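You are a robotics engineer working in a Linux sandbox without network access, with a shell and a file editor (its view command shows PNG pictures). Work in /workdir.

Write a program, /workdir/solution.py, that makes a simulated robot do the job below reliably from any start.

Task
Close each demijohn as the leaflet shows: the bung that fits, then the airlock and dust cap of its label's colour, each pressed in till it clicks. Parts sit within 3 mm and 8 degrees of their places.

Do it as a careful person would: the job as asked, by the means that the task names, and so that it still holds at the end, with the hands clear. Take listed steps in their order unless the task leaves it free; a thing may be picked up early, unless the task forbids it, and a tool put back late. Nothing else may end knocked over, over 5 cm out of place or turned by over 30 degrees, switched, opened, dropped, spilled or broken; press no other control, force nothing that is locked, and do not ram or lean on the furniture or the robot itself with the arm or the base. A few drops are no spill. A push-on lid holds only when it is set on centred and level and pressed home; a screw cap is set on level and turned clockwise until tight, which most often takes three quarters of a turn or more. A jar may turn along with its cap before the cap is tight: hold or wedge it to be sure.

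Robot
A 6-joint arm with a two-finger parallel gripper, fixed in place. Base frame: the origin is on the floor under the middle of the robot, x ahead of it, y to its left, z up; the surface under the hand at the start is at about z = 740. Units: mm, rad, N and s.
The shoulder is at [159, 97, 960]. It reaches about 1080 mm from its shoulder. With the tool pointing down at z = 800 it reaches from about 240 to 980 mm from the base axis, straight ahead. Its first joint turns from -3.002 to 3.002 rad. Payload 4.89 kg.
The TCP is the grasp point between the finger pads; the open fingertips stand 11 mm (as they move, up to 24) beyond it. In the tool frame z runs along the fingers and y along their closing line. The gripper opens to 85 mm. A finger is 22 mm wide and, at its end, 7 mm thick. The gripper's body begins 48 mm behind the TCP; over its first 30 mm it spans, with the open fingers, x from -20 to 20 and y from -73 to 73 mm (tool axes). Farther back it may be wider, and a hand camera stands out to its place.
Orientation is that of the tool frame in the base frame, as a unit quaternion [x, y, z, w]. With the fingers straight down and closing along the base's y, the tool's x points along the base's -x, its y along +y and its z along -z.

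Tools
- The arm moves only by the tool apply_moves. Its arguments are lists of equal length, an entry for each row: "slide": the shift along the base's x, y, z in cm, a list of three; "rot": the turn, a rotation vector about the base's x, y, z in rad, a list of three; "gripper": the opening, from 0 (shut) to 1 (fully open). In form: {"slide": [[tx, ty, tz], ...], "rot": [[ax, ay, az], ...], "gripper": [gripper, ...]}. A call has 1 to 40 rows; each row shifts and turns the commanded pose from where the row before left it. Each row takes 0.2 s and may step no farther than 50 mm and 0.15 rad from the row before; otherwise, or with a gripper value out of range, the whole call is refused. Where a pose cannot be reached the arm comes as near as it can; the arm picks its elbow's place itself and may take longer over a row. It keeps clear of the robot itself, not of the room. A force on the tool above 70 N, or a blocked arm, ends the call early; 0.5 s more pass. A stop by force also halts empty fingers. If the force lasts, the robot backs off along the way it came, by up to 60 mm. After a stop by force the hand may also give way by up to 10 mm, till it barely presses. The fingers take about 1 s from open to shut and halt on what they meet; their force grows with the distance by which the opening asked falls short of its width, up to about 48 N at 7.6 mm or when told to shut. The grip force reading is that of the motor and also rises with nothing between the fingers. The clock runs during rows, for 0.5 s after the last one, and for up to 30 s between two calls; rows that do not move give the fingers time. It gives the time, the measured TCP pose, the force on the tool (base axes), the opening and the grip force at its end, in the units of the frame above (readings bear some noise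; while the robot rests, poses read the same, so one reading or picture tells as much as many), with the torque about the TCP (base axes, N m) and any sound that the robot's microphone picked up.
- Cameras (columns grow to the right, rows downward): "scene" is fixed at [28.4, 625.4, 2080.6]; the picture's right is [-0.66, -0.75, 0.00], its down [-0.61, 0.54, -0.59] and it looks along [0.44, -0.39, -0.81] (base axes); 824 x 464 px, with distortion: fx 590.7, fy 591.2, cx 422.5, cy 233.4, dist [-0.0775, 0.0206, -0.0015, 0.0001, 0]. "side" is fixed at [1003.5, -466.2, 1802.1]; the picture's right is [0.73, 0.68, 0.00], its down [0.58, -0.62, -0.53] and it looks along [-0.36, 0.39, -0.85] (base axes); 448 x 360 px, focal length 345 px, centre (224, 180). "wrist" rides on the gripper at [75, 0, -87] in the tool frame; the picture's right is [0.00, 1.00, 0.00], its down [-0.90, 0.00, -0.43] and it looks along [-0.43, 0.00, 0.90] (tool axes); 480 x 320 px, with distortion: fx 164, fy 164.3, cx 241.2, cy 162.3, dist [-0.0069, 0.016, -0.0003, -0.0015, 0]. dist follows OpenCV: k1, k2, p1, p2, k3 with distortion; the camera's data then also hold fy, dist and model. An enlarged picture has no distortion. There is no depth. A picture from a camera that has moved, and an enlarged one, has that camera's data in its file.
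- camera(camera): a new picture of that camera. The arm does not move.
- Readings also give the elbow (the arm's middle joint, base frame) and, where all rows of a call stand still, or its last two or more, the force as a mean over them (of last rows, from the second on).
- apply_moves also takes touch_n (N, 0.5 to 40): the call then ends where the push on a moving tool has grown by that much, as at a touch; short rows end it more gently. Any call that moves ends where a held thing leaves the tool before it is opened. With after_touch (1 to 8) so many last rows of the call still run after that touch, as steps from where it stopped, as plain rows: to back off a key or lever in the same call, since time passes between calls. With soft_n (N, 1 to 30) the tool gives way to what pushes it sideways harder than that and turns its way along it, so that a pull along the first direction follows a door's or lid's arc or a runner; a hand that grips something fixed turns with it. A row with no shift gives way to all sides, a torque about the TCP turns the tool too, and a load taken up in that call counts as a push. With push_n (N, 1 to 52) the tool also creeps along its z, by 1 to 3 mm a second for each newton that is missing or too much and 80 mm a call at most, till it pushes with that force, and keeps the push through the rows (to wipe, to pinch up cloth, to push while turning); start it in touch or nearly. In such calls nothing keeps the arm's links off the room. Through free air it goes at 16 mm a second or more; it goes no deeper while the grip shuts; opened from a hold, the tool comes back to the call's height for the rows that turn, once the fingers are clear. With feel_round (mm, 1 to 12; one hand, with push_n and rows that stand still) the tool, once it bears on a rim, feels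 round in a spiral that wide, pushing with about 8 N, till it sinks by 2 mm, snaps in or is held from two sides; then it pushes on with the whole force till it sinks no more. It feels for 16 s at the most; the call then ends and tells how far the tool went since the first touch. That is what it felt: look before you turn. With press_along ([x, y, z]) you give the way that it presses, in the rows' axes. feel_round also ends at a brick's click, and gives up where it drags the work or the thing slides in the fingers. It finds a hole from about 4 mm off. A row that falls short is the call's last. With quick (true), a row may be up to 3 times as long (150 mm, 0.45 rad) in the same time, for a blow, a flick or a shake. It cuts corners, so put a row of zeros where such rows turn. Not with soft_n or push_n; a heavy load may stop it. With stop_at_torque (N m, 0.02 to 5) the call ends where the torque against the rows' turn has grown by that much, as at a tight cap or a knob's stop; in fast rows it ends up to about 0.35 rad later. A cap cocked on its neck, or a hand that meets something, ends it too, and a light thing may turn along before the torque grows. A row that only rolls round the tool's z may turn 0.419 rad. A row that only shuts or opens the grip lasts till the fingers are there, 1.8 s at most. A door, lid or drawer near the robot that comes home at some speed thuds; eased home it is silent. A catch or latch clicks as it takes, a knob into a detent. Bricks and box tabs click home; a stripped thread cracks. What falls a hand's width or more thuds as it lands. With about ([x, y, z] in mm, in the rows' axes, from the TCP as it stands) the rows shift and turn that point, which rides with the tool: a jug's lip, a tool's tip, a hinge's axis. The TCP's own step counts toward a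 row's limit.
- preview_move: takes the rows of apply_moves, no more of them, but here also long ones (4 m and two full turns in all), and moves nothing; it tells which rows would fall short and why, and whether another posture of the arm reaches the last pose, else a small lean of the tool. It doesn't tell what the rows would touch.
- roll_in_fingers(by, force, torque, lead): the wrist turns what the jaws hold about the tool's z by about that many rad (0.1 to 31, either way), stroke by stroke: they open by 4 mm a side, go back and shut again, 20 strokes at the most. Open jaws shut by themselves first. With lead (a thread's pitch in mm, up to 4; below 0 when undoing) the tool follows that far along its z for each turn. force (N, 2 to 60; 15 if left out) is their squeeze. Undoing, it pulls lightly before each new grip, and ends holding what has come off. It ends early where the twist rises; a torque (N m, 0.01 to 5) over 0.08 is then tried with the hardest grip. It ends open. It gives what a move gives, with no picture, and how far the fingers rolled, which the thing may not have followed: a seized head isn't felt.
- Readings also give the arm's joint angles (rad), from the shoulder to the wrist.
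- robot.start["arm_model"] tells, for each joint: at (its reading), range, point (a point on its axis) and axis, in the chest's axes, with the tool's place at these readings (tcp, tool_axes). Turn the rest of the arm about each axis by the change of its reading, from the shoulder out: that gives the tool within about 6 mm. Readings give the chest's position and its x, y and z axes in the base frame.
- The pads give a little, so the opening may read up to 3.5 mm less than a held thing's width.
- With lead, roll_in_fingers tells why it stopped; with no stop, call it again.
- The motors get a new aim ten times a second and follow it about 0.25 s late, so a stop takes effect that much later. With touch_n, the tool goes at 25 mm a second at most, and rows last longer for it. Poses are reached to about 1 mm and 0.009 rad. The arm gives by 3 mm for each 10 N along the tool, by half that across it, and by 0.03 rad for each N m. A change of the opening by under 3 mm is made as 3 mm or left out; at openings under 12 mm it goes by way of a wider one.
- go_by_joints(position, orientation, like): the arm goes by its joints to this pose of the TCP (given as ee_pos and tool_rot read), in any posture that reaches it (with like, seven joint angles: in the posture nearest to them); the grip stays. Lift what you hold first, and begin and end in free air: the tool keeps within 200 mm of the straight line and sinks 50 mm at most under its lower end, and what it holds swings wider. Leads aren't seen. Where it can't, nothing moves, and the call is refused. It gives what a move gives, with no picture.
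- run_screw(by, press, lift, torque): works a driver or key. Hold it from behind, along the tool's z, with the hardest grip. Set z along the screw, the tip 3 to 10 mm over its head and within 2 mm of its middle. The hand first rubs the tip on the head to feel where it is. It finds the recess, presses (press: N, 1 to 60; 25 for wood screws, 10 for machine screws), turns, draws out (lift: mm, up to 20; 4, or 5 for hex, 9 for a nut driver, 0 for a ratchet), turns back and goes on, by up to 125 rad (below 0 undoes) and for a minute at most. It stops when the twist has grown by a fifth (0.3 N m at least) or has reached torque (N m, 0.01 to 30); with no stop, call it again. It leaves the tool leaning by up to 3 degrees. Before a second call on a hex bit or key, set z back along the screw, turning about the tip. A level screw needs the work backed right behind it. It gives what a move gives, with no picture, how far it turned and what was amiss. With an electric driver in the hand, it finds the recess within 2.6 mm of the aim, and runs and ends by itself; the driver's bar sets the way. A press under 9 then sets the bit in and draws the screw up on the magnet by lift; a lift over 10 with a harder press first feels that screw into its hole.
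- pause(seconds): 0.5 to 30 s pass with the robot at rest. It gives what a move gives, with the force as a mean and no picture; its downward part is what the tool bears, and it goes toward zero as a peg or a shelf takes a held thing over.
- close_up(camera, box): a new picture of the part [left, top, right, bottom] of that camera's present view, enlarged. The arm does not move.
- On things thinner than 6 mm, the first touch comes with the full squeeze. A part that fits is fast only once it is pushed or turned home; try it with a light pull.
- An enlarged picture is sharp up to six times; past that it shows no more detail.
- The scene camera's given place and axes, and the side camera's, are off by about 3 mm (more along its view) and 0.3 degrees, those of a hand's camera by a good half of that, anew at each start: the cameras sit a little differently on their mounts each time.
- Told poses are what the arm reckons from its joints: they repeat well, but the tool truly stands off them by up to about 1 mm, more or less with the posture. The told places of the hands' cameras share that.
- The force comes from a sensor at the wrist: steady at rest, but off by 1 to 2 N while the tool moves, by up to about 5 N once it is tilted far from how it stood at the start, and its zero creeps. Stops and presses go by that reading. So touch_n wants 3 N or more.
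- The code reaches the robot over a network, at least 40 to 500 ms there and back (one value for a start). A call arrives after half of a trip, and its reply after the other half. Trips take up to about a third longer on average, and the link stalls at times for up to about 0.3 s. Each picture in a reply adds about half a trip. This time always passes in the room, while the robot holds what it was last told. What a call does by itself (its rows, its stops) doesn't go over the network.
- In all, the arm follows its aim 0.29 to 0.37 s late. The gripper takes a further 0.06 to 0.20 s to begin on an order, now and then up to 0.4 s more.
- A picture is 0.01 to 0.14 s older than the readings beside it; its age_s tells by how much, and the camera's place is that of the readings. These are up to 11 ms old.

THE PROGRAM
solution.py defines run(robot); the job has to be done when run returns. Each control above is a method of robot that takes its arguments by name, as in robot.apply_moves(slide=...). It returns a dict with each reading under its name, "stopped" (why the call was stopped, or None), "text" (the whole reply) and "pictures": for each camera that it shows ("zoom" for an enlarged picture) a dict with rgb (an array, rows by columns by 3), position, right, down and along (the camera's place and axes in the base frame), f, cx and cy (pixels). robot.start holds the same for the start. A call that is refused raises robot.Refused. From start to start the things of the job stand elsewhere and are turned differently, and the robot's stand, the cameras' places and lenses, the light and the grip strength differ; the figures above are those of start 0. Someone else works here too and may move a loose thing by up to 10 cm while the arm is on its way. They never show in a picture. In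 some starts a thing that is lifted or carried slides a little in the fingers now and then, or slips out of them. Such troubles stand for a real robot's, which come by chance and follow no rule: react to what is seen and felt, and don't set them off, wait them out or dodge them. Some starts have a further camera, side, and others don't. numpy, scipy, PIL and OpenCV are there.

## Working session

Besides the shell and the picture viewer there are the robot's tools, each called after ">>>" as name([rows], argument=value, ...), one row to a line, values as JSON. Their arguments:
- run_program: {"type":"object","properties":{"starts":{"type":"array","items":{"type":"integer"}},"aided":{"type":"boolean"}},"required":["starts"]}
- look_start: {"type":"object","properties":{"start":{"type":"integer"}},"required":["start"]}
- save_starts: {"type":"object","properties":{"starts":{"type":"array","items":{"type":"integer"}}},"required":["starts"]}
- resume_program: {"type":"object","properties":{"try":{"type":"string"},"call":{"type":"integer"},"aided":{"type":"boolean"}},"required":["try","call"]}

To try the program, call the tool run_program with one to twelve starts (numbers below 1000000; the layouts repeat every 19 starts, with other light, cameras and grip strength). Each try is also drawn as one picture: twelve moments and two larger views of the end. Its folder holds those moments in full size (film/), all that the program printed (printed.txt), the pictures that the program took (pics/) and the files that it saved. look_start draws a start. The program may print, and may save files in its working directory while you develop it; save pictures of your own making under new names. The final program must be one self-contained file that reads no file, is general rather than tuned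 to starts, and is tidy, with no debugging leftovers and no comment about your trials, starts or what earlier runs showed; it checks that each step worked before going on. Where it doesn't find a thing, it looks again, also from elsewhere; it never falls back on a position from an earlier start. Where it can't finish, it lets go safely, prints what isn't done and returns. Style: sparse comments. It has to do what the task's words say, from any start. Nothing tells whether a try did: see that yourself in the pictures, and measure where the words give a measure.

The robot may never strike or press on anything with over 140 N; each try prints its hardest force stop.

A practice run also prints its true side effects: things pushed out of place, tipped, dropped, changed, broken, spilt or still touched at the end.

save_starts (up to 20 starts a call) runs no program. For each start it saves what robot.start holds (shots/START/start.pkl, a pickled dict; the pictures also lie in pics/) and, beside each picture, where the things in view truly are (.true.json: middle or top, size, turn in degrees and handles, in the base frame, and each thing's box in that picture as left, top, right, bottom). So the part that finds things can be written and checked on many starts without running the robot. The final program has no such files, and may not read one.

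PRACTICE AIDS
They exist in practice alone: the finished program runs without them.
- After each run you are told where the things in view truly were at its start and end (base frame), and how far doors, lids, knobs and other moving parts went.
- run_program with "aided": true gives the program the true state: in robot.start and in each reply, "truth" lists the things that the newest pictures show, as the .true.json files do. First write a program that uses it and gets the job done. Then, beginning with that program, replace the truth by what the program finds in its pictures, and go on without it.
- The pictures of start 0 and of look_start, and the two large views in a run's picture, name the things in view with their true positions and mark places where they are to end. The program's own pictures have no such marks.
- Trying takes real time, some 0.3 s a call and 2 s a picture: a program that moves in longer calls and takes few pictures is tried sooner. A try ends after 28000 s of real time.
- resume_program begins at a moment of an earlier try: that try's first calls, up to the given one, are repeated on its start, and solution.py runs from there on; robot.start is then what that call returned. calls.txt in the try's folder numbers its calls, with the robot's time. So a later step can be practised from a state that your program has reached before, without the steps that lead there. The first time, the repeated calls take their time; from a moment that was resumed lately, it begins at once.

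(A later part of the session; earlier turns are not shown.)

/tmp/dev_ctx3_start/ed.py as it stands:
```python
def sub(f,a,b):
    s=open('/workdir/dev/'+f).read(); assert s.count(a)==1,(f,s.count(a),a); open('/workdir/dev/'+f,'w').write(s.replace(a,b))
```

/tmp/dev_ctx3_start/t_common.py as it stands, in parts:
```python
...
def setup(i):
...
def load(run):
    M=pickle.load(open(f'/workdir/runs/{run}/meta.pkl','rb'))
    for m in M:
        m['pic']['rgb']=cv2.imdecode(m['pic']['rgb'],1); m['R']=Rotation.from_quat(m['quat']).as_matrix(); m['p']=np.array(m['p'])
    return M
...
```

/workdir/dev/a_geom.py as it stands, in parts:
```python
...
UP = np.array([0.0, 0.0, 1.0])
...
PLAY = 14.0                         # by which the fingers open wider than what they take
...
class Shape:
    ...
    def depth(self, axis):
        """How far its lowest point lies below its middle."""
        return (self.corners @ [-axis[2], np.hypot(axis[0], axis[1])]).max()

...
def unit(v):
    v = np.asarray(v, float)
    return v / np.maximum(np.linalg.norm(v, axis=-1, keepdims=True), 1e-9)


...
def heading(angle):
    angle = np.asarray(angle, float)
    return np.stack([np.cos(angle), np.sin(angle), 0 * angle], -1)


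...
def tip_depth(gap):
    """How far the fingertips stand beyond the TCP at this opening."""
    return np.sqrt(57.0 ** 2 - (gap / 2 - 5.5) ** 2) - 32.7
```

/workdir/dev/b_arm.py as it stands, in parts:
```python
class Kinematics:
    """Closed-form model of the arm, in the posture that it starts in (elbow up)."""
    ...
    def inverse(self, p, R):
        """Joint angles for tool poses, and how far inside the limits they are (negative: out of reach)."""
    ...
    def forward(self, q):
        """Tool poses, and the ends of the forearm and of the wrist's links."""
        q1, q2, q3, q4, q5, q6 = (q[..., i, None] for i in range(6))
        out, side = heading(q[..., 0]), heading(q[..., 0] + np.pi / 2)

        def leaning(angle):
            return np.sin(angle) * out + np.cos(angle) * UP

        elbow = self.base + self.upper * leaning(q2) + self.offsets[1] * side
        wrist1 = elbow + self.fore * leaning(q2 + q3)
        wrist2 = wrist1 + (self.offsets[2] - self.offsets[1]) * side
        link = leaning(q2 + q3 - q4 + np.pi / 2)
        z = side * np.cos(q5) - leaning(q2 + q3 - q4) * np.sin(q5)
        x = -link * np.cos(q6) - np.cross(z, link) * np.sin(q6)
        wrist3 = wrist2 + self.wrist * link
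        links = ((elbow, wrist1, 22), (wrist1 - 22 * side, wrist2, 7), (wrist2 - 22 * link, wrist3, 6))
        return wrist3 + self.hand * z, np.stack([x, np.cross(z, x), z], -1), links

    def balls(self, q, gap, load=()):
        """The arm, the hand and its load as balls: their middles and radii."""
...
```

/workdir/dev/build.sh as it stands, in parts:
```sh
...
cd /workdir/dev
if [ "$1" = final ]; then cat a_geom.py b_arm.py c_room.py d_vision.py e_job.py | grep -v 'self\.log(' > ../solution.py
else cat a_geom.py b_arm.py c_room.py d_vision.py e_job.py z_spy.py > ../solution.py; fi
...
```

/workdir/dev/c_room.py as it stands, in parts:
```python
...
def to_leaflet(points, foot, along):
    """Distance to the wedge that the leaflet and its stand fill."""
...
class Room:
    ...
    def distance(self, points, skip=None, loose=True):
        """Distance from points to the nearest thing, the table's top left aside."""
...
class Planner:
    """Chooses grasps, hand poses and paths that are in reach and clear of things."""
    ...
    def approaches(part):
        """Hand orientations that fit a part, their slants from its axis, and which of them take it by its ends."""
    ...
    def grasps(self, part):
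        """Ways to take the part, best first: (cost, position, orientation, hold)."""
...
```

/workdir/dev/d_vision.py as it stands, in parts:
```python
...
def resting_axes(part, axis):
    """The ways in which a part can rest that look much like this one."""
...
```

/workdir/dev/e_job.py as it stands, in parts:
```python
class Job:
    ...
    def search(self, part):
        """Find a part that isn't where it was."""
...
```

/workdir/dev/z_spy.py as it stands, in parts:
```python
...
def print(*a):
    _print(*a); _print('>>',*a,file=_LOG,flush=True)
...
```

View /workdir/my/m.png

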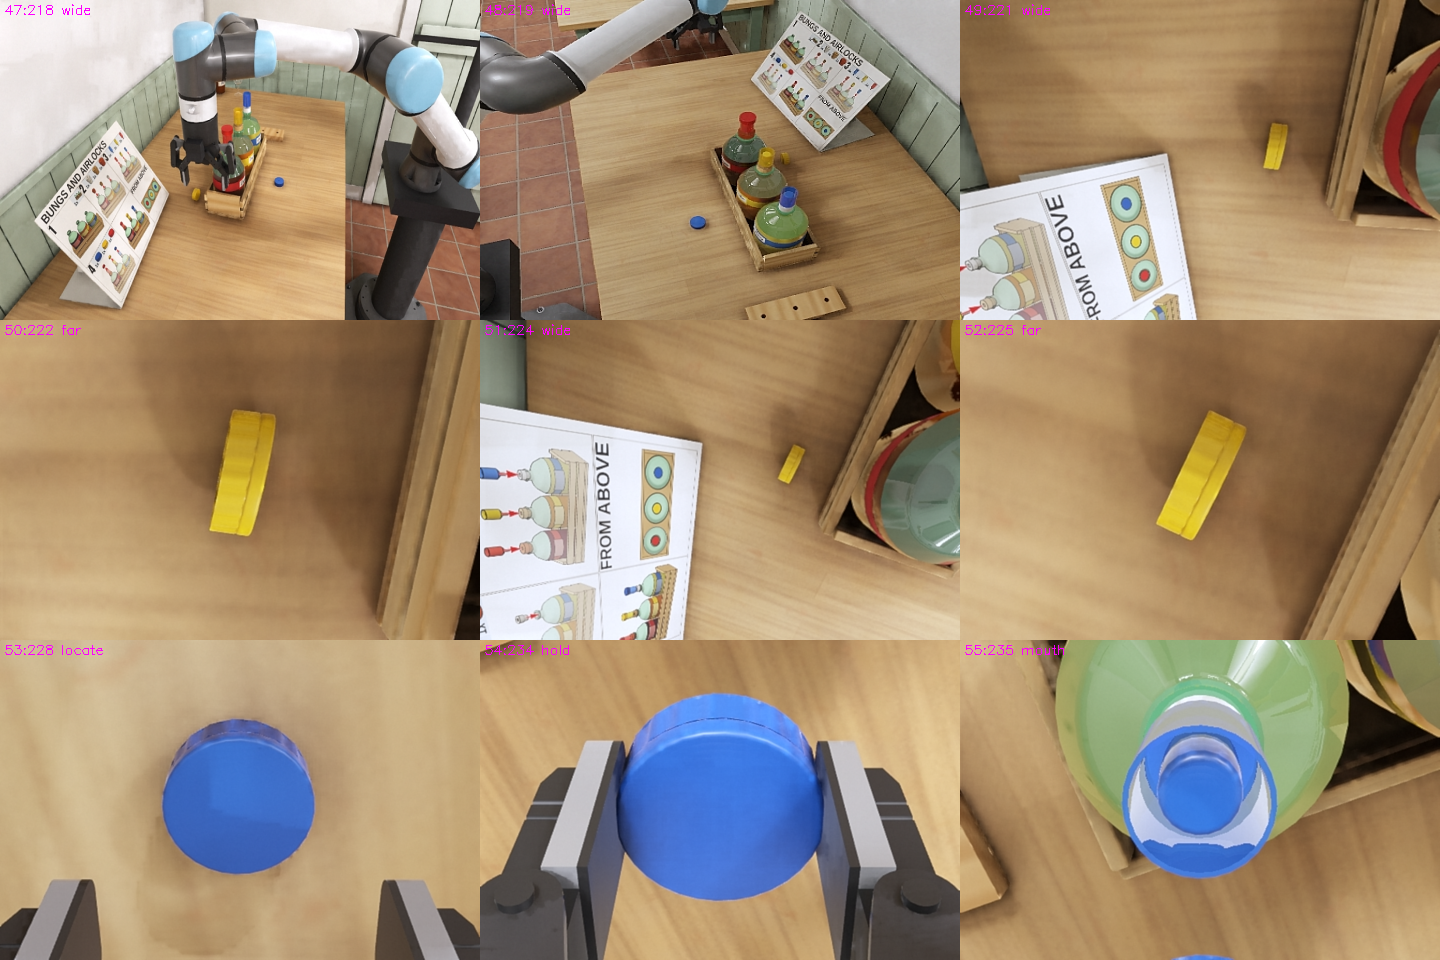

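```bash
cd /workdir && grep -n "blocked\|leant" runs/020_start18/texts.txt | cut -c1-900; grep -n -B8 -A10 'did not get' runs/020_start18/log.txt | cut -c1-220; cat dev/t_g1.py
```

```text
236:236 apply_moves {'touch_n': 6} (11, array([  8.9,  15.6, -37.7]), np.float64(51.8)) time: 515.7 | ee_pos: [291.5, 837.7, 771.7] | tool_rot: [-0.489, 0.845, 0.108, 0.189] | force: [-0.4, 1.3, -0.2] | mean force: [0.37, 3.46, -0.55] | ft_torque: [-0.16, -0.05, -0.02] | finger_gap: 52.4 | finger_force: 0.0 | joint angles: [1.161, 1.002, 0.0, 1.229, 2.667, 1.62, 0.101] | the forearm leant on something, up to 34 N | stops so far: 1 | stopped in row 11: the arm was blocked; the commanded pose is now the measured one
237:237 apply_moves {} (5, array([-10.8, -19.9,  46.3]), np.float64(51.8)) time: 517.4 | ee_pos: [280.7, 817.7, 818.8] | tool_rot: [-0.489, 0.845, 0.109, 0.189] | force: [-0.2, 1.5, -0.2] | mean force: [-0.37, 1.3, -0.08] | ft_torque: [-0.19, -0.03, -0.05] | finger_gap: 52.4 | finger_force: 0.1 | joint angles: [1.162, 0.888, 0.0, 1.318, 2.642, 1.621, 0.103] | the forearm leant on something, up to 5 N | stops so far: 1
90-[215 p48 t474.7] mouth e0.60 f0.73 s0.01 x0.27 ERR [-0.2  0.4 -0.2] 0.0deg
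91-[218 p48 t481.3] depth yellow dust cap 7.4 [-0.5 -0.5  9.9]
92-[225 p48 t494.8] touch top [-0.3  0.7  1.1] [-0.2  0.4  1.8]
93-[229 p48 t500.0] HEARD snap STOP None gap 13.2 at [455.4, 597.9, 1030.6] F [-1.7, -1.8, 26.5]
94-[229 p48 t500.0] pressed [ 455.4  597.9 1030.6] [-1.9 -2.1 26.2] True
95-[229 p48 t500.0] top at [-0.4  0.5 -0.2]
96-[234 p49 t511.2] accept blue dust cap e0.69 f0.88 s0.00 x0.08 [296.4 845.  747.5] [0. 0. 1.] ERR [0.4 1.  0.5] 0.0deg
97-[236 p49 t515.7] HEARD None STOP stopped in row 11: the arm was blocked; the commanded pose is now the measured one gap 52.4 at [291.5, 837.7, 771.7] F [-0.4, 1.3, -0.2]
98:>> blue dust cap: the fingers did not get hold of it
99-[239 p50 t523.9] accept blue dust cap e0.73 f0.94 s0.00 x0.13 [296.5 844.6 747.1] [0. 0. 1.] ERR [0.5 0.6 0.1] 0.0deg
100-[243 p50 t532.1] picked blue dust cap straight True hold [ 1.5  0.  21.9] [-0.4  0.  -0.9] gap 37.5 34.6
101-[245 p51 t539.0] hold blue dust cap ['e0.53 f0.83 s0.00 x0.09', 'e0.55 f0.83 s0.00 x0.07'] moved [-0.1  0.5  0.2] turned 0.0 gap 37.5 34.2 ERR [-0.2  0.6  0. ] 0.2deg
102-[246 p52 t539.0] mouth off [ 0.1  0.8 -0.2]
103-[246 p52 t539.0] mouth e0.67 f0.69 s0.00 x0.21 ERR [-0.4  0.2  0.3] 0.0deg
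104-[249 p52 t545.8] depth blue dust cap 7.8 [-0.5 -0.1  7.7]
105-[256 p52 t562.0] touch top [0.2 0.2 1.2] [0.  0.1 1.4]
106-[260 p52 t567.2] HEARD snap STOP None gap 12.9 at [544.3, 509.4, 1030.7] F [-3.0, -2.0, 26.0]
107-[260 p52 t567.2] pressed [ 544.3  509.4 1030.7] [-3.  -1.8 25.9] True
108-[260 p52 t567.2] top at [-0.2  0.1 -0.1]
from t_common import *
import collections
rng=np.random.default_rng(1); tot=collections.Counter(); ok=collections.Counter()
for i in range(0,19,2):
    s,K,room,parts,o,u,v=setup(i); P=Planner(K,room)
    for trial in range(30):
        p=parts[rng.integers(9)]; keep=(p.centre,p.axis)
        room.least_stack={'bung':0,'airlock':15,'cap':65}[p.kind]
        lying=p.kind=='airlock' or (p.kind=='bung' and rng.random()<0.6)
        d=heading(rng.uniform(0,6.3)) if lying else UP
        ax=resting_axes(p,d); ax=ax[rng.integers(len(ax))]
        # push the part against the crate from a random side
        w=rng.integers(4); n=[u,-u,v,-v][w]; t=np.cross(UP,n); c=o+n*(195 if w<2 else 70)+t*rng.uniform(-1,1)*(70 if w<2 else 195)
        if lying and rng.random()<0.6: ax=resting_axes(p,t*rng.choice([-1,1]))[0]
        ext=(p.shape.corners@[-(ax@n),np.sqrt(max(1-(ax@n)**2,0))]).max(); c=c+n*ext+p.shape.depth(ax)*UP
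        if room.distance(c,p)<ext-0.5 : continue
        p.centre,p.axis=c,ax; t0=time.time(); g=P.grasps(p); key=(p.kind,'lying' if lying else 'up' if ax[2]>0 else 'inv',['end','end','far','near'][w])
        tot[key]+=1; ok[key]+=bool(g); p.centre,p.axis=keep
for k in sorted(tot): print(k,ok[k],tot[k])
```

```bash
cd /workdir/dev && grep -h "leant" ../runs/*/texts.txt | sed -E 's/.*(ee_pos: \[[^]]*\]).*(joint angles: \[[^]]*\]).*(the [a-z ]* leant[^|]*).*/\1 \2 \3/' ; grep -l leant ../runs/*/texts.txt; python3 - <<'EOF'
from t_common import *
s,K,room,parts,o,u,v=setup(18)
print(s['arm_model']); print(K.upper,K.fore,K.offsets,K.wrist,K.hand,K.base)
room.least_stack=70
for q in ([1.161, 1.002, 1.229, 2.667, 1.62, 0.101],):
    q=np.array(q); p,R,links=K.forward(q); print(p)
    for a,b,n in links:
        P=np.linspace(a,b,40); d=room.distance(P,loose=False); k=np.argmin(d); print(a,b,'min',d[k],'at',k,P[k])
    m,r=K.balls(q,52); c=room.distance(m,loose=False)-r; print(c.min(),m[np.argmin(c)],r[np.argmin(c)])
    print([j.rim for j in room.jars], room.leaflet)
EOF
grep -n "elbow" ../runs/020_start18/*.txt | head -3; ls ../runs/020_start18 ../runs/020_start18/film
```

```text
ee_pos: [434.0, 725.4, 791.9] joint angles: [0.976, 0.909, 0.0, 1.262, 2.407, 1.726, -2.517] the forearm leant on something, up to 80 N 
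ee_pos: [422.0, 718.7, 836.8] joint angles: [0.984, 0.82, 0.0, 1.297, 2.354, 1.728, -2.508] the forearm leant on something, up to 61 N 
ee_pos: [432.1, 727.2, 802.9] joint angles: [0.979, 0.892, 0.0, 1.26, 2.386, 1.726, 0.646] the forearm leant on something, up to 76 N 
ee_pos: [433.9, 726.5, 792.0] joint angles: [0.976, 0.911, 0.0, 1.26, 2.407, 1.723, -2.515] the forearm leant on something, up to 89 N 
ee_pos: [422.1, 719.7, 838.0] joint angles: [0.984, 0.82, 0.0, 1.293, 2.353, 1.726, -2.506] the forearm leant on something, up to 61 N 
ee_pos: [291.5, 837.7, 771.7] joint angles: [1.161, 1.002, 0.0, 1.229, 2.667, 1.62, 0.101] the forearm leant on something, up to 34 N 
ee_pos: [280.7, 817.7, 818.8] joint angles: [1.162, 0.888, 0.0, 1.318, 2.642, 1.621, 0.103] the forearm leant on something, up to 5 N 
../runs/015_start8/texts.txt
../runs/020_start18/texts.txt
{'at': [1.45979, 0.13526, 0.0, 1.3844, 1.52036, 1.5708, 1.46067], 'range': [[-2.96706, 2.96706], [-1.65806, 1.95477], [0.0, 0.0], [0.03491, 2.86234], [-1.15192, 4.76475], [-2.96706, 2.96706], [-3.05433, 3.05433]], 'point': [[60.0, 0.0, 0.0], [-77.1, 15.3, 0.0], [-77.1, 15.3, 0.0], [59.4, 57.8, 421.1], [102.8, 446.8, 441.1], [-23.4, 460.9, 441.1], [-12.3, 560.4, 341.2]], 'axis': [[0.0, 0.0, 1.0], [-0.9938, 0.1109, 0.0], [0.0, 0.0, 0.0], [-0.9938, 0.1109, 0.0], [0.9938, -0.1109, 0.0], [-0.1109, -0.9938, -0.0006], [0.0001, 0.0006, -1.0]], 'slides': [False, False, False, False, False, False, False], 'tcp': [-12.3, 560.4, 199.1], 'tool_axes': [[-1.0, 0.0009, -0.0001], [0.0009, 1.0, 0.0006], [0.0001, 0.0006, -1.0]]}
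424.99086187806057 391.9241762327533 [np.float64(137.94674999999998), np.float64(7.015480000000005), np.float64(133.99673)] 100.05415 242.06081000000003 [ 60.1   0.  960.1]
[290.94 837.84 771.75]
[ 196.33  331.22 1189.01] [319.67 615.16 948.65] min 63.03228015719054 at 39 [319.67 615.16 948.65]
[339.85 606.39 948.65] [203.2  665.75 948.65] min 61.530946900647194 at 2 [332.84 609.44 948.65]
[195.26 647.46 939.36] [239.34 748.94 990.9 ] min 120.97907256896528 at 36 [235.95 741.13 986.94]
11.730862259182473 [339.85 606.39 948.65] 50.0
[array([367.61, 685.39, 936.  ]), array([456., 597., 936.]), array([544.39, 508.61, 936.  ])] (array([426.3 , 886.91, 740.  ]), array([-0.72,  0.69,  0.  ]))
../runs/020_start18:
calls.txt
film
film.png
log.txt
meta.pkl
pics
printed.txt
solution.py
texts.txt

../runs/020_start18/film:
00_0s.png
01_35s.png
02_61s.png
03_84s.png
04_121s.png
05_156s.png
06_194s.png
07_244s.png
08_307s.png
09_380s.png
10_477s.png
11_575s.png
```

```bash
cd /workdir/dev && python3 - <<'EOF'
from t_common import *
s,K,room,parts,o,u,v=setup(8)
M=load('015_start8')
for m in M[::12]:
    print(m['call'],{n[:8]:t['centre'] for n,t in m['truth'].items() if t['centre'][2]>800})
room.least_stack=15
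for q in ([0.976, 0.909, 1.262, 2.407, 1.726, -2.517],[0.979, 0.892, 1.26, 2.386, 1.726, 0.646],[0.984, 0.82, 1.297, 2.354, 1.728, -2.508]):
    q=np.array(q); p,R,links=K.forward(q); print(p)
    out,side=heading(q[0]),heading(q[0]+np.pi/2)
    w1=links[0][1]
    for j in room.jars: print('   jar from wrist1 (out, side, up)',np.array([(j.rim-w1)@out,(j.rim-w1)@side,(j.rim-w1)[2]]))
    for a,b,n in links:
        P=np.linspace(a,b,40); d=room.distance(P,loose=False); k=np.argmin(d); print(a,b,'min %.1f'%d[k],'at',k,P[k])
EOF
grep -n "leant" ../runs/015_start8/texts.txt | cut -c1-60; grep -n -B6 -A3 "blocked" ../runs/015_start8/log.txt | cut -c1-170 | head -60
```

```text
2 {'demijohn': [527.0, 456.0, 838.0]}
21 {'demijohn': [527.0, 456.0, 838.0]}
51 {'demijohn': [527.0, 456.0, 838.0]}
113 {'silicone': [615.0, 368.0, 936.0], 'leaflet': [532.0, 799.0, 873.0], 'demijohn': [528.0, 458.0, 838.0]}
171 {'rubber b': [440.0, 547.0, 936.0], 'silicone': [615.0, 368.0, 936.0], 'demijohn': [528.0, 458.0, 838.0]}
234 {'rubber b': [440.0, 547.0, 936.0], 'cork bun': [528.0, 458.0, 936.0], 'silicone': [615.0, 368.0, 936.0], 'blue air': [590.0, 359.0, 1012.0], 'demijohn': [528.0, 458.0, 838.0]}
307 {'rubber b': [440.0, 547.0, 936.0], 'cork bun': [528.0, 458.0, 936.0], 'silicone': [615.0, 368.0, 936.0], 'red airl': [440.0, 547.0, 966.0], 'blue air': [615.0, 368.0, 966.0], 'demijohn': [528.0, 458.0, 838.0]}
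367 {'rubber b': [440.0, 547.0, 936.0], 'cork bun': [528.0, 458.0, 936.0], 'silicone': [615.0, 368.0, 936.0], 'red airl': [440.0, 547.0, 966.0], 'yellow a': [528.0, 458.0, 966.0], 'blue air': [615.0, 368.0, 966.0], 'blue dus': [592.0, 360.0, 1034.0], 'demijohn': [528.0, 458.0, 838.0]}
429 {'rubber b': [440.0, 547.0, 936.0], 'cork bun': [528.0, 458.0, 936.0], 'silicone': [615.0, 368.0, 936.0], 'red airl': [440.0, 547.0, 966.0], 'yellow a': [528.0, 458.0, 966.0], 'blue air': [615.0, 368.0, 966.0], 'blue dus': [590.0, 359.0, 1033.0], 'demijohn': [528.0, 458.0, 838.0]}
501 {'rubber b': [440.0, 547.0, 936.0], 'cork bun': [528.0, 458.0, 936.0], 'silicone': [615.0, 368.0, 936.0], 'red airl': [440.0, 547.0, 966.0], 'yellow a': [528.0, 458.0, 966.0], 'blue air': [615.0, 368.0, 966.0], 'red dust': [440.0, 547.0, 999.0], 'blue dus': [615.0, 368.0, 999.0], 'demijohn': [528.0, 458.0, 838.0]}
[434.77 726.69 790.72]
   jar from wrist1 (out, side, up) [  4.33 -15.81 -63.87]
   jar from wrist1 (out, side, up) [ -19.35 -138.54  -63.87]
   jar from wrist1 (out, side, up) [ -43.03 -261.28  -63.87]
[ 241.83  281.73 1221.27] [423.09 549.66 999.87] min 48.9 at 39 [423.09 549.66 999.87]
[441.31 537.33 999.87] [317.95 620.79 999.87] min 48.9 at 0 [441.31 537.33 999.87]
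[305.96 603.07 994.72] [ 372.45  701.34 1023.26] min 130.0 at 4 [312.78 613.15 997.65]
[432.17 727.18 802.26]
   jar from wrist1 (out, side, up) [  4.64 -17.8  -75.71]
   jar from wrist1 (out, side, up) [ -19.41 -140.46  -75.71]
   jar from wrist1 (out, side, up) [ -43.45 -263.13  -75.71]
[ 238.48  278.55 1226.93] [ 421.25  550.46 1011.71] min 60.7 at 39 [ 421.25  550.46 1011.71]
[ 439.51  538.19 1011.71] [ 315.9   621.28 1011.71] min 60.7 at 0 [ 439.51  538.19 1011.71]
[ 303.96  603.52 1006.61] [ 370.18  702.03 1034.91] min 136.6 at 3 [ 309.05  611.09 1008.79]
[422.22 718.69 837.49]
   jar from wrist1 (out, side, up) [  17.3   -21.11 -110.41]
   jar from wrist1 (out, side, up) [  -7.36 -143.65 -110.41]
   jar from wrist1 (out, side, up) [ -32.02 -266.2  -110.41]
[ 225.99  262.74 1250.03] [ 411.45  541.67 1046.41] min 95.6 at 39 [ 411.45  541.67 1046.41]
[ 429.77  529.49 1046.41] [ 305.74  611.96 1046.41] min 95.4 at 0 [ 429.77  529.49 1046.41]
[ 293.9   594.15 1041.25] [ 359.58  692.93 1069.9 ] min 158.7 at 4 [ 300.64  604.28 1044.19]
98:98 apply_moves {'touch_n': 6} (11, array([ 10.4,   3.8, -
99:99 apply_moves {} (4, array([-13.4,  -7.5,  33.4]), np.fl
104:104 apply_moves {'touch_n': 6} (11, array([  9.9,   4.2,
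109:109 apply_moves {'touch_n': 6} (11, array([ 10.5,   3.4,
110:110 apply_moves {} (4, array([-13.1,  -8.5,  33.4]), np.
43->> rubber bung: the move was stopped (forced drop)
44-[88 p29 t248.0] SEARCH rubber bung [468.6 569.4 994.4]
45-[91 p29 t253.0] TRUE MOVE rubber bung [198.0, 680.0, 755.0] [445.0, 726.0, 759.0] 90
46-[92 p31 t253.0] reject rubber bung e0.28 f0.15 s0.00 x0.19 [342.8 610.4 754.8] [0. 0. 1.] ERR [-102.2 -115.6   -4.2] 90.0deg
47-[93 p32 t253.0] accept rubber bung e0.47 f0.96 s0.00 x0.28 [444.1 725.5 759.7] [-0.9 -0.3  0. ] ERR [-0.9 -0.5  0.7] 0.1deg
48-[96 p33 t271.5] accept rubber bung e0.43 f0.96 s0.00 x0.21 [444.9 726.2 759.4] [-0.9 -0.3  0. ] ERR [-0.1  0.2  0.4] 0.2deg
49:[98 p33 t276.9] HEARD None STOP stopped in row 10: the arm was blocked (forearm on something outside); the commanded pose is now the measured one gap 53.2 at [434.0, 7
50->> rubber bung: the fingers did not get hold of it
51-[102 p34 t290.5] accept rubber bung e0.55 f1.00 s0.01 x0.10 [444.2 725.1 759.2] [-0.9 -0.3  0. ] ERR [-0.8 -0.9  0.2] 0.5deg
52:[104 p34 t296.6] HEARD None STOP stopped in row 10: the arm was blocked (forearm on something outside); the commanded pose is now the measured one gap 53.2 at [432.1, 
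53->> rubber bung: the fingers did not get hold of it
54-[107 p35 t307.7] accept rubber bung e0.43 f0.96 s0.00 x0.20 [445.1 726.3 759.4] [-0.9 -0.3  0. ] ERR [0.1 0.3 0.4] 0.3deg
55:[109 p35 t313.0] HEARD None STOP stopped in row 10: the arm was blocked (forearm on something outside); the commanded pose is now the measured one gap 53.2 at [433.9, 
56->> rubber bung: the fingers did not get hold of it
57-[113 p36 t326.8] accept rubber bung e0.48 f0.96 s0.00 x0.09 [444.1 725.5 758.9] [-0.9 -0.3  0. ] ERR [-0.9 -0.5 -0.1] 0.5deg
58-[117 p36 t336.3] picked rubber bung straight False hold [-7.9 -0.  11.7] [ 1.  -0.   0.1] gap 36.0 10.5
```

```bash
cd /workdir/dev && cat t_plan3.py; cat > t_links.py <<'EOF'
from t_common import *
import glob,re
res=[]
for r in sorted(glob.glob('/workdir/runs/0[12]*/texts.txt')):
    run=r.split('/')[-2]
    if run<'012': continue
    st=int(run.split('start')[1]); s,K,room,parts,o,u,v=setup(st%19); snaps=0
    K=Kinematics(pickle.load(open(f'../shots/{st}/start.pkl','rb'))) if os.path.exists(f'../shots/{st}') else K
    for l in open(r):
        snaps+='snap' in l
        m=re.search(r'joint angles: \[([^]]*)\]',l); g=re.search(r'finger_gap: ([0-9.]+)',l)
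        if not m: continue
        q=np.delete(np.array(eval(m.group(1))),2); room.least_stack=[0,15,65,70][min(snaps//3,3)]
        p,R,links=K.forward(q)
        d=[room.distance(np.linspace(a,b,20),loose=False).min() for a,b in ((links[0][0],links[0][1]),(links[0][1]+60*heading(q[0]+np.pi/2),links[1][1]),(links[1][1],links[2][1]),(links[2][1],p-130*R[:,2]))]
        res.append((run,l.split()[0],'leant' in l,*d))
for k in range(4):
    print(['forearm','wrist1','wrist2','flange'][k],[(a[0],a[1],a[2],round(a[3+k])) for a in sorted(res,key=lambda a:a[3+k])[:9]])
EOF
python3 t_links.py
```

```text
from t_common import *
for i in range(19):
    s,K,room,parts,o,u,v=setup(i); P=Planner(K,room); out=[]; t0=time.time()
    for p in parts:
        res=[]
        for st in (0,{'bung':14,'airlock':64,'cap':69}[p.kind]):
            room.least_stack=st
            g=P.grasps(p)
            if g:
                q,cl,mg=P.rate(g[0][1][None],g[0][2][None],-np.array([0,25,55])[None,:,None]*g[0][2][None,None,:,2],g[0][3].gap,p)
            res.append((round(g[0][0],1),round(cl[0]),round(mg[0],2),round(np.degrees(np.arccos(-g[0][2][2,2])))) if g else None)
        if res[1] is None or res[1][0]>1.6: out.append(f"{p.name} uv=({(p.centre-o)@u:.0f},{(p.centre-o)@v:.0f}) r={np.linalg.norm((p.centre-K.base)[:2]):.0f} {[tuple(map(float,r)) if r else None for r in res]}")
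    print(i,f'{time.time()-t0:.1f}s',*out,sep='\n    ')
forearm [('014_start0', '220', False, 46), ('014_start0', '221', False, 46), ('013_start3', '386', False, 56), ('013_start3', '385', False, 57), ('013_start3', '218', False, 59), ('013_start3', '219', False, 59), ('020_start18', '236', True, 63), ('015_start8', '109', True, 63), ('015_start8', '98', True, 64)]
wrist1 [('013_start3', '385', False, 56), ('013_start3', '386', False, 56), ('013_start14', '43', False, 57), ('013_start14', '44', False, 57), ('020_start10', '44', False, 62), ('020_start10', '45', False, 62), ('015_start8', '115', False, 68), ('015_start8', '116', False, 69), ('020_start31', '136', False, 73)]
wrist2 [('020_start10', '44', False, 62), ('020_start10', '45', False, 62), ('013_start14', '43', False, 73), ('013_start14', '44', False, 73), ('020_start31', '136', False, 74), ('020_start31', '137', False, 74), ('014_start17', '64', False, 76), ('014_start17', '65', False, 77), ('013_start3', '386', False, 77)]
flange [('015_start8', '363', False, 66), ('015_start8', '362', False, 66), ('015_start8', '219', False, 70), ('015_start8', '218', False, 71), ('015_start0', '62', False, 71), ('015_start0', '63', False, 71), ('014_start17', '92', False, 75), ('014_start17', '93', False, 75), ('014_start8', '151', False, 76)]
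```

```bash
cd /workdir/dev && python3 - <<'EOF'
from t_common import *
import re
for run,st,call,stack in (('014_start0',0,220,None),('013_start3',3,386,None),('013_start3',3,218,None),('013_start14',14,43,None),('020_start10',10,44,None)):
    s,K,room,parts,o,u,v=setup(st); M=load(run); T={}
    for m in M:
        if m['call']<=call+8: T.update(m['truth'])
    l=[l for l in open(f'../runs/{run}/texts.txt') if l.startswith(f'{call} ')][0]
    q=np.delete(np.array(eval(re.search(r'joint angles: \[([^]]*)\]',l).group(1))),2); p,R,links=K.forward(q)
    out,side=heading(q[0]),heading(q[0]+np.pi/2); w1=links[0][1]; el=links[0][0]
    print(run,call,'tcp',p,'fore dir (out,up)',unit(w1-el)@out,unit(w1-el)[2],'fitted',{n:t['centre'] for n,t in T.items() if t['centre'][2]>900})
    for j in room.jars: print('   jar',j.colour,'from wrist1 (out, side, up)',np.array([(j.rim-w1)@out,(j.rim-w1)@side,(j.rim-w1)[2]]))
    room.least_stack=[0,15,65,70][sum(t['centre'][2]>900 for t in T.values())//3]
    P=np.linspace(el,w1,40); d=room.distance(P,loose=False); print('   min %.0f at'%d.min(),np.argmin(d),P[np.argmin(d)],'leaflet %.0f'%to_leaflet(P,*room.leaflet).min())
EOF
```

```text
014_start0 220 tcp [980.44  27.37 767.2 ] fore dir (out,up) 0.9678638586299051 -0.2514747525260364 fitted {'rubber bung': [695.0, 75.0, 936.0]}
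   jar red from wrist1 (out, side, up) [-212.02  256.35  -15.82]
   jar yellow from wrist1 (out, side, up) [-174.25  137.2   -15.82]
   jar blue from wrist1 (out, side, up) [-136.47   18.04  -15.82]
   min 45 at 28 [ 717.63 -201.1   979.62] leaflet 364
013_start3 386 tcp [816.5   92.85 765.75] fore dir (out,up) 0.8972904165810275 -0.4414407189100776 fitted {'rubber bung': [695.0, 125.0, 936.0], 'cork bung': [695.0, 0.0, 936.0], 'silicone bung': [695.0, -125.0, 936.0], 'red airlock': [695.0, 125.0, 966.0], 'yellow airlock': [695.0, 0.0, 966.0], 'blue airlock': [695.0, -125.0, 966.0], 'blue dust cap': [688.0, -86.0, 1035.0]}
   jar red from wrist1 (out, side, up) [-83.65 174.05 -87.25]
   jar yellow from wrist1 (out, side, up) [-72.54  49.54 -87.25]
   jar blue from wrist1 (out, side, up) [-61.43 -74.97 -87.25]
   min 56 at 35 [ 726.92  -52.59 1041.  ] leaflet 304
013_start3 218 tcp [809.38 -71.31 767.78] fore dir (out,up) 0.9516590085381066 -0.30715652600631455 fitted {'rubber bung': [695.0, 125.0, 936.0], 'cork bung': [695.0, 0.0, 936.0], 'silicone bung': [695.0, -125.0, 936.0], 'red airlock': [695.0, 125.0, 966.0], 'yellow airlock': [695.0, 0.0, 966.0], 'blue airlock': [695.0, -125.0, 966.0], 'blue dust cap': [733.0, -140.0, 1033.0]}
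   jar red from wrist1 (out, side, up) [-171.93  277.12  -93.25]
   jar yellow from wrist1 (out, side, up) [-139.79  156.33  -93.25]
   jar blue from wrist1 (out, side, up) [-107.66   35.53  -93.25]
   min 59 at 31 [ 715.96 -167.34 1053.94] leaflet 385
013_start14 43 tcp [ 473.45 -885.64  770.9 ] fore dir (out,up) 0.9922966344553833 -0.12388458035009685 fitted {}
   jar red from wrist1 (out, side, up) [-175.15  295.53  -40.64]
   jar yellow from wrist1 (out, side, up) [-118.59  184.06  -40.64]
   jar blue from wrist1 (out, side, up) [-62.02  72.59 -40.64]
   min 70 at 34 [ 302.39 -719.48  982.87] leaflet 449
020_start10 44 tcp [ 788.25 -614.85  770.44] fore dir (out,up) 0.9974660893019658 -0.07114352178970787 fitted {}
   jar red from wrist1 (out, side, up) [-228.35  272.7   -60.37]
   jar yellow from wrist1 (out, side, up) [-131.46  193.73  -60.37]
   jar blue from wrist1 (out, side, up) [-34.56 114.76 -60.37]
   min 112 at 36 [ 558.87 -600.97  998.52] leaflet 458
```

```bash
cd /workdir/dev && python3 - <<'EOF'
from ed import sub
sub('b_arm.py','''        links = ((elbow, wrist1, 22), (wrist1 - 22 * side, wrist2, 7), (wrist2 - 22 * link, wrist3, 6))''','''        links = ((elbow, wrist1 + 30 * leaning(q2 + q3), 23), (wrist1 - 22 * side, wrist2, 7),
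                 (wrist2 - 22 * link, wrist3, 6))''')
EOF
python3 t_plan3.py | awk 'NF>2' | cut -c1-150; cat > t_g2.py <<'EOF'
from t_common import *
s,K,room,parts,o,u,v=setup(1); P=Planner(K,room)
p=[p for p in parts if p.name=='yellow dust cap'][0]
for q in parts:
    if q is not p: q.centre=None
p.centre=np.array([871.7,244.2,759.5]); p.axis=unit([-1,.1,0]); room.least_stack=67
print(room.leaflet, len(P.grasps(p)))
R,slant,ends=P.approaches(p); print(len(R))
best=[]
for Rk,sl,e in zip(R,slant,ends):
    w=2*(p.half if e else p.radius); pos=p.centre+(8-tip_depth(w))*Rk[:,2]
    q,mg=K.inverse(pos,Rk); m,r=K.balls(q,w+PLAY); c=room.distance(m,p)-r; k=np.argmin(c)
    best.append((c[k],mg,np.degrees(sl),e,k,m[k],Rk[:,2],Rk[:,0]))
for b in sorted(best,key=lambda b:-b[0])[:14]: print(*[np.round(x,2) for x in b])
EOF
python3 t_g2.py
```

```text
    yellow dust cap uv=(121,115) r=782 [(1.4, 24.0, 0.26, 15.0), (1.9, 15.0, 0.39, 20.0)]
    blue airlock uv=(-59,-118) r=490 [(2.9, 7.0, 0.41, 45.0), (2.9, 7.0, 0.41, 45.0)]
    yellow airlock uv=(28,146) r=876 [(0.7, 22.0, 0.33, 10.0), None]
    blue dust cap uv=(177,126) r=831 [(0.9, 25.0, 0.51, 5.0), None]
    red airlock uv=(-205,137) r=895 [(1.7, 11.0, 0.3, 16.0), (2.2, 12.0, 0.38, 45.0)]
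    yellow dust cap uv=(34,126) r=861 [(1.1, 19.0, 0.4, 5.0), None]
    blue dust cap uv=(236,77) r=846 [(1.1, 19.0, 0.53, 5.0), None]
    red dust cap uv=(235,51) r=730 [(1.5, 17.0, 0.73, 15.0), (2.3, 10.0, 0.54, 25.0)]
    blue airlock uv=(-222,165) r=974 [(3.6, 7.0, 0.04, 12.0), None]
    blue dust cap uv=(249,69) r=813 [(1.1, 28.0, 0.6, 10.0), (4.6, 4.0, 0.28, 25.0)]
    blue dust cap uv=(261,148) r=825 [(0.3, 35.0, 0.8, 0.0), (1.9, 12.0, 0.36, 20.0)]
    red airlock uv=(-207,226) r=991 [(2.9, 6.0, 0.12, 16.0), None]
    red dust cap uv=(161,107) r=810 [(2.3, 12.0, 0.11, 15.0), None]
    yellow dust cap uv=(284,122) r=935 [(1.4, 17.0, 0.2, 10.0), None]
    yellow dust cap uv=(112,168) r=811 [(0.5, 25.0, 0.87, 0.0), (1.7, 15.0, 0.47, 20.0)]
    red airlock uv=(-105,136) r=873 [(1.2, 11.0, 0.24, 10.0), None]
    blue dust cap uv=(25,117) r=855 [(1.6, 14.0, 0.23, 10.0), None]
    blue airlock uv=(-95,168) r=871 [(0.6, 42.0, 0.43, 5.0), (1.8, 8.0, 0.17, 10.0)]
    blue dust cap uv=(288,62) r=876 [(0.7, 32.0, 0.21, 5.0), (2.1, 13.0, 0.33, 25.0)]
(array([951., 460., 740.]), array([-0.15,  0.99,  0.  ])) 0
436Traceback (most recent call last):
    return bound(*args, **kwds)
numpy._core._exceptions._UFuncOutputCastingError: Cannot cast ufunc 'multiply' output from dtype('float64') to dtype('bool') with casting rule 'same_kind'

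During handling of the above exception, another exception occurred:

Traceback (most recent call last):
  File "/workdir/dev/t_g2.py", line 14, in <module>
    for b in sorted(best,key=lambda b:-b[0])[:14]: print(*[np.round(x,2) for x in b])
                                                           ~~~~~~~~^^^^^
numpy._core._exceptions._UFuncOutputCastingError: Cannot cast ufunc 'multiply' output from dtype('float64') to dtype('bool') with casting rule 'same_kind'
```

```bash
cd /workdir/dev && sed -i 's/np.round(x,2)/np.round(np.array(x,float),2)/' t_g2.py && python3 t_g2.py
```

```text
(array([951., 460., 740.]), array([-0.15,  0.99,  0.  ])) 0
436
-0.02 -0.04 105.0 0.0 46.0 [ 759.85   48.67 1041.86] [-0.24  0.23 -0.94] [ 0.97 -0.04 -0.25]
-1.64 0.21 95.0 0.0 46.0 [ 750.88  157.69 1035.3 ] [-0.12 -0.3  -0.95] [ 0.99 -0.13 -0.08]
-1.64 0.29 95.0 0.0 46.0 [ 750.88  157.69 1035.3 ] [-0.12 -0.3  -0.95] [-0.99  0.13  0.08]
-1.68 -0.1 105.0 0.0 46.0 [ 754.35   28.67 1038.78] [-0.23  0.32 -0.92] [ 0.97 -0.02 -0.25]
-2.99 -0.02 100.0 0.0 60.0 [ 790.33  179.9  1024.24] [-0.15  0.22 -0.96] [ 0.98 -0.06 -0.17]
-4.07 -0.07 100.0 0.0 57.0 [ 810.97  109.07 1013.99] [-0.14  0.32 -0.94] [ 0.99 -0.04 -0.17]
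-4.2 0.43 105.0 0.0 8.0 [820.08 208.82 883.64] [-0.23  0.32 -0.92] [-0.97  0.02  0.25]
-4.55 0.36 105.0 0.0 8.0 [821.39 221.96 887.18] [-0.24  0.23 -0.94] [-0.97  0.04  0.25]
-5.98 -0.13 110.0 0.0 45.0 [ 757.28   28.2  1032.58] [-0.31  0.32 -0.89] [ 0.95  0.01 -0.33]
-5.98 0.18 110.0 0.0 45.0 [ 757.28   28.2  1032.58] [-0.31  0.32 -0.89] [-0.95 -0.01  0.33]
-6.78 -0.07 110.0 0.0 44.0 [ 743.57   46.17 1032.23] [-0.32  0.23 -0.92] [ 0.94 -0.02 -0.33]
-6.78 0.06 110.0 0.0 44.0 [ 743.57   46.17 1032.23] [-0.32  0.23 -0.92] [-0.94  0.02  0.33]
-7.81 0.01 105.0 0.0 46.0 [ 765.83   69.27 1042.38] [-0.25  0.13 -0.96] [ 0.96 -0.07 -0.26]
-7.81 0.27 105.0 0.0 46.0 [ 765.83   69.27 1042.38] [-0.25  0.13 -0.96] [-0.96  0.07  0.26]
```

```bash
cd /workdir/dev && cat > t_g3.py <<'EOF'
from t_common import *
import collections
src=open('c_room.py').read()
for a,b in eval(sys.argv[1]): assert a in src,a; src=src.replace(a,b)
exec(src)
rng=np.random.default_rng(1); tot=collections.Counter(); ok=collections.Counter(); t0=time.time()
for i in range(0,19):
    s,K,room,parts,o,u,v=setup(i); P=Planner(K,room)
    for q in parts: q.centre=None
    for trial in range(26):
        p=parts[rng.integers(9)]
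        room.least_stack={'bung':8,'airlock':40,'cap':67}[p.kind]
        lying=p.kind=='airlock' or rng.random()<(0.6 if p.kind=='bung' else 0.3)
        d=heading(rng.uniform(0,6.3)) if lying else UP
        ax=resting_axes(p,d); ax=ax[rng.integers(len(ax))]
        zone='back' if trial%3 else 'front'
        c=o+u*rng.uniform(-260,260)+v*(rng.uniform(85,220) if zone=='back' else -rng.uniform(85,140))+p.shape.depth(ax)*UP
        if room.distance(c,p)<p.shape.size-2: continue
        p.centre,p.axis=c,ax; g=P.grasps(p); key=(zone,p.kind,'lying' if lying else 'flat')
        tot[key]+=1; ok[key]+=bool(g); p.centre=None
print(sys.argv[1],'%.0fs'%(time.time()-t0)); print('  '.join(f"{'/'.join(k)} {ok[k]}/{tot[k]}" for k in sorted(tot)),'ALL',sum(ok.values()),sum(tot.values()))
EOF
export OMP_NUM_THREADS=1; (python3 t_g3.py "[]" & python3 t_g3.py "[('< -0.65','< -0.35'),('np.arange(-48, 49, 6)','np.arange(-66, 67, 6)')]"; wait)
```

```text
[] 31s
back/airlock/lying 80/95  back/bung/flat 46/46  back/bung/lying 45/46  back/cap/flat 47/64  back/cap/lying 15/27  front/airlock/lying 41/41  front/bung/flat 23/23  front/bung/lying 28/28  front/cap/flat 41/41  front/cap/lying 14/14 ALL 380 425
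[('< -0.65','< -0.35'),('np.arange(-48, 49, 6)','np.arange(-66, 67, 6)')] 36s
back/airlock/lying 81/95  back/bung/flat 46/46  back/bung/lying 45/46  back/cap/flat 47/64  back/cap/lying 15/27  front/airlock/lying 41/41  front/bung/flat 23/23  front/bung/lying 28/28  front/cap/flat 41/41  front/cap/lying 14/14 ALL 381 425
```

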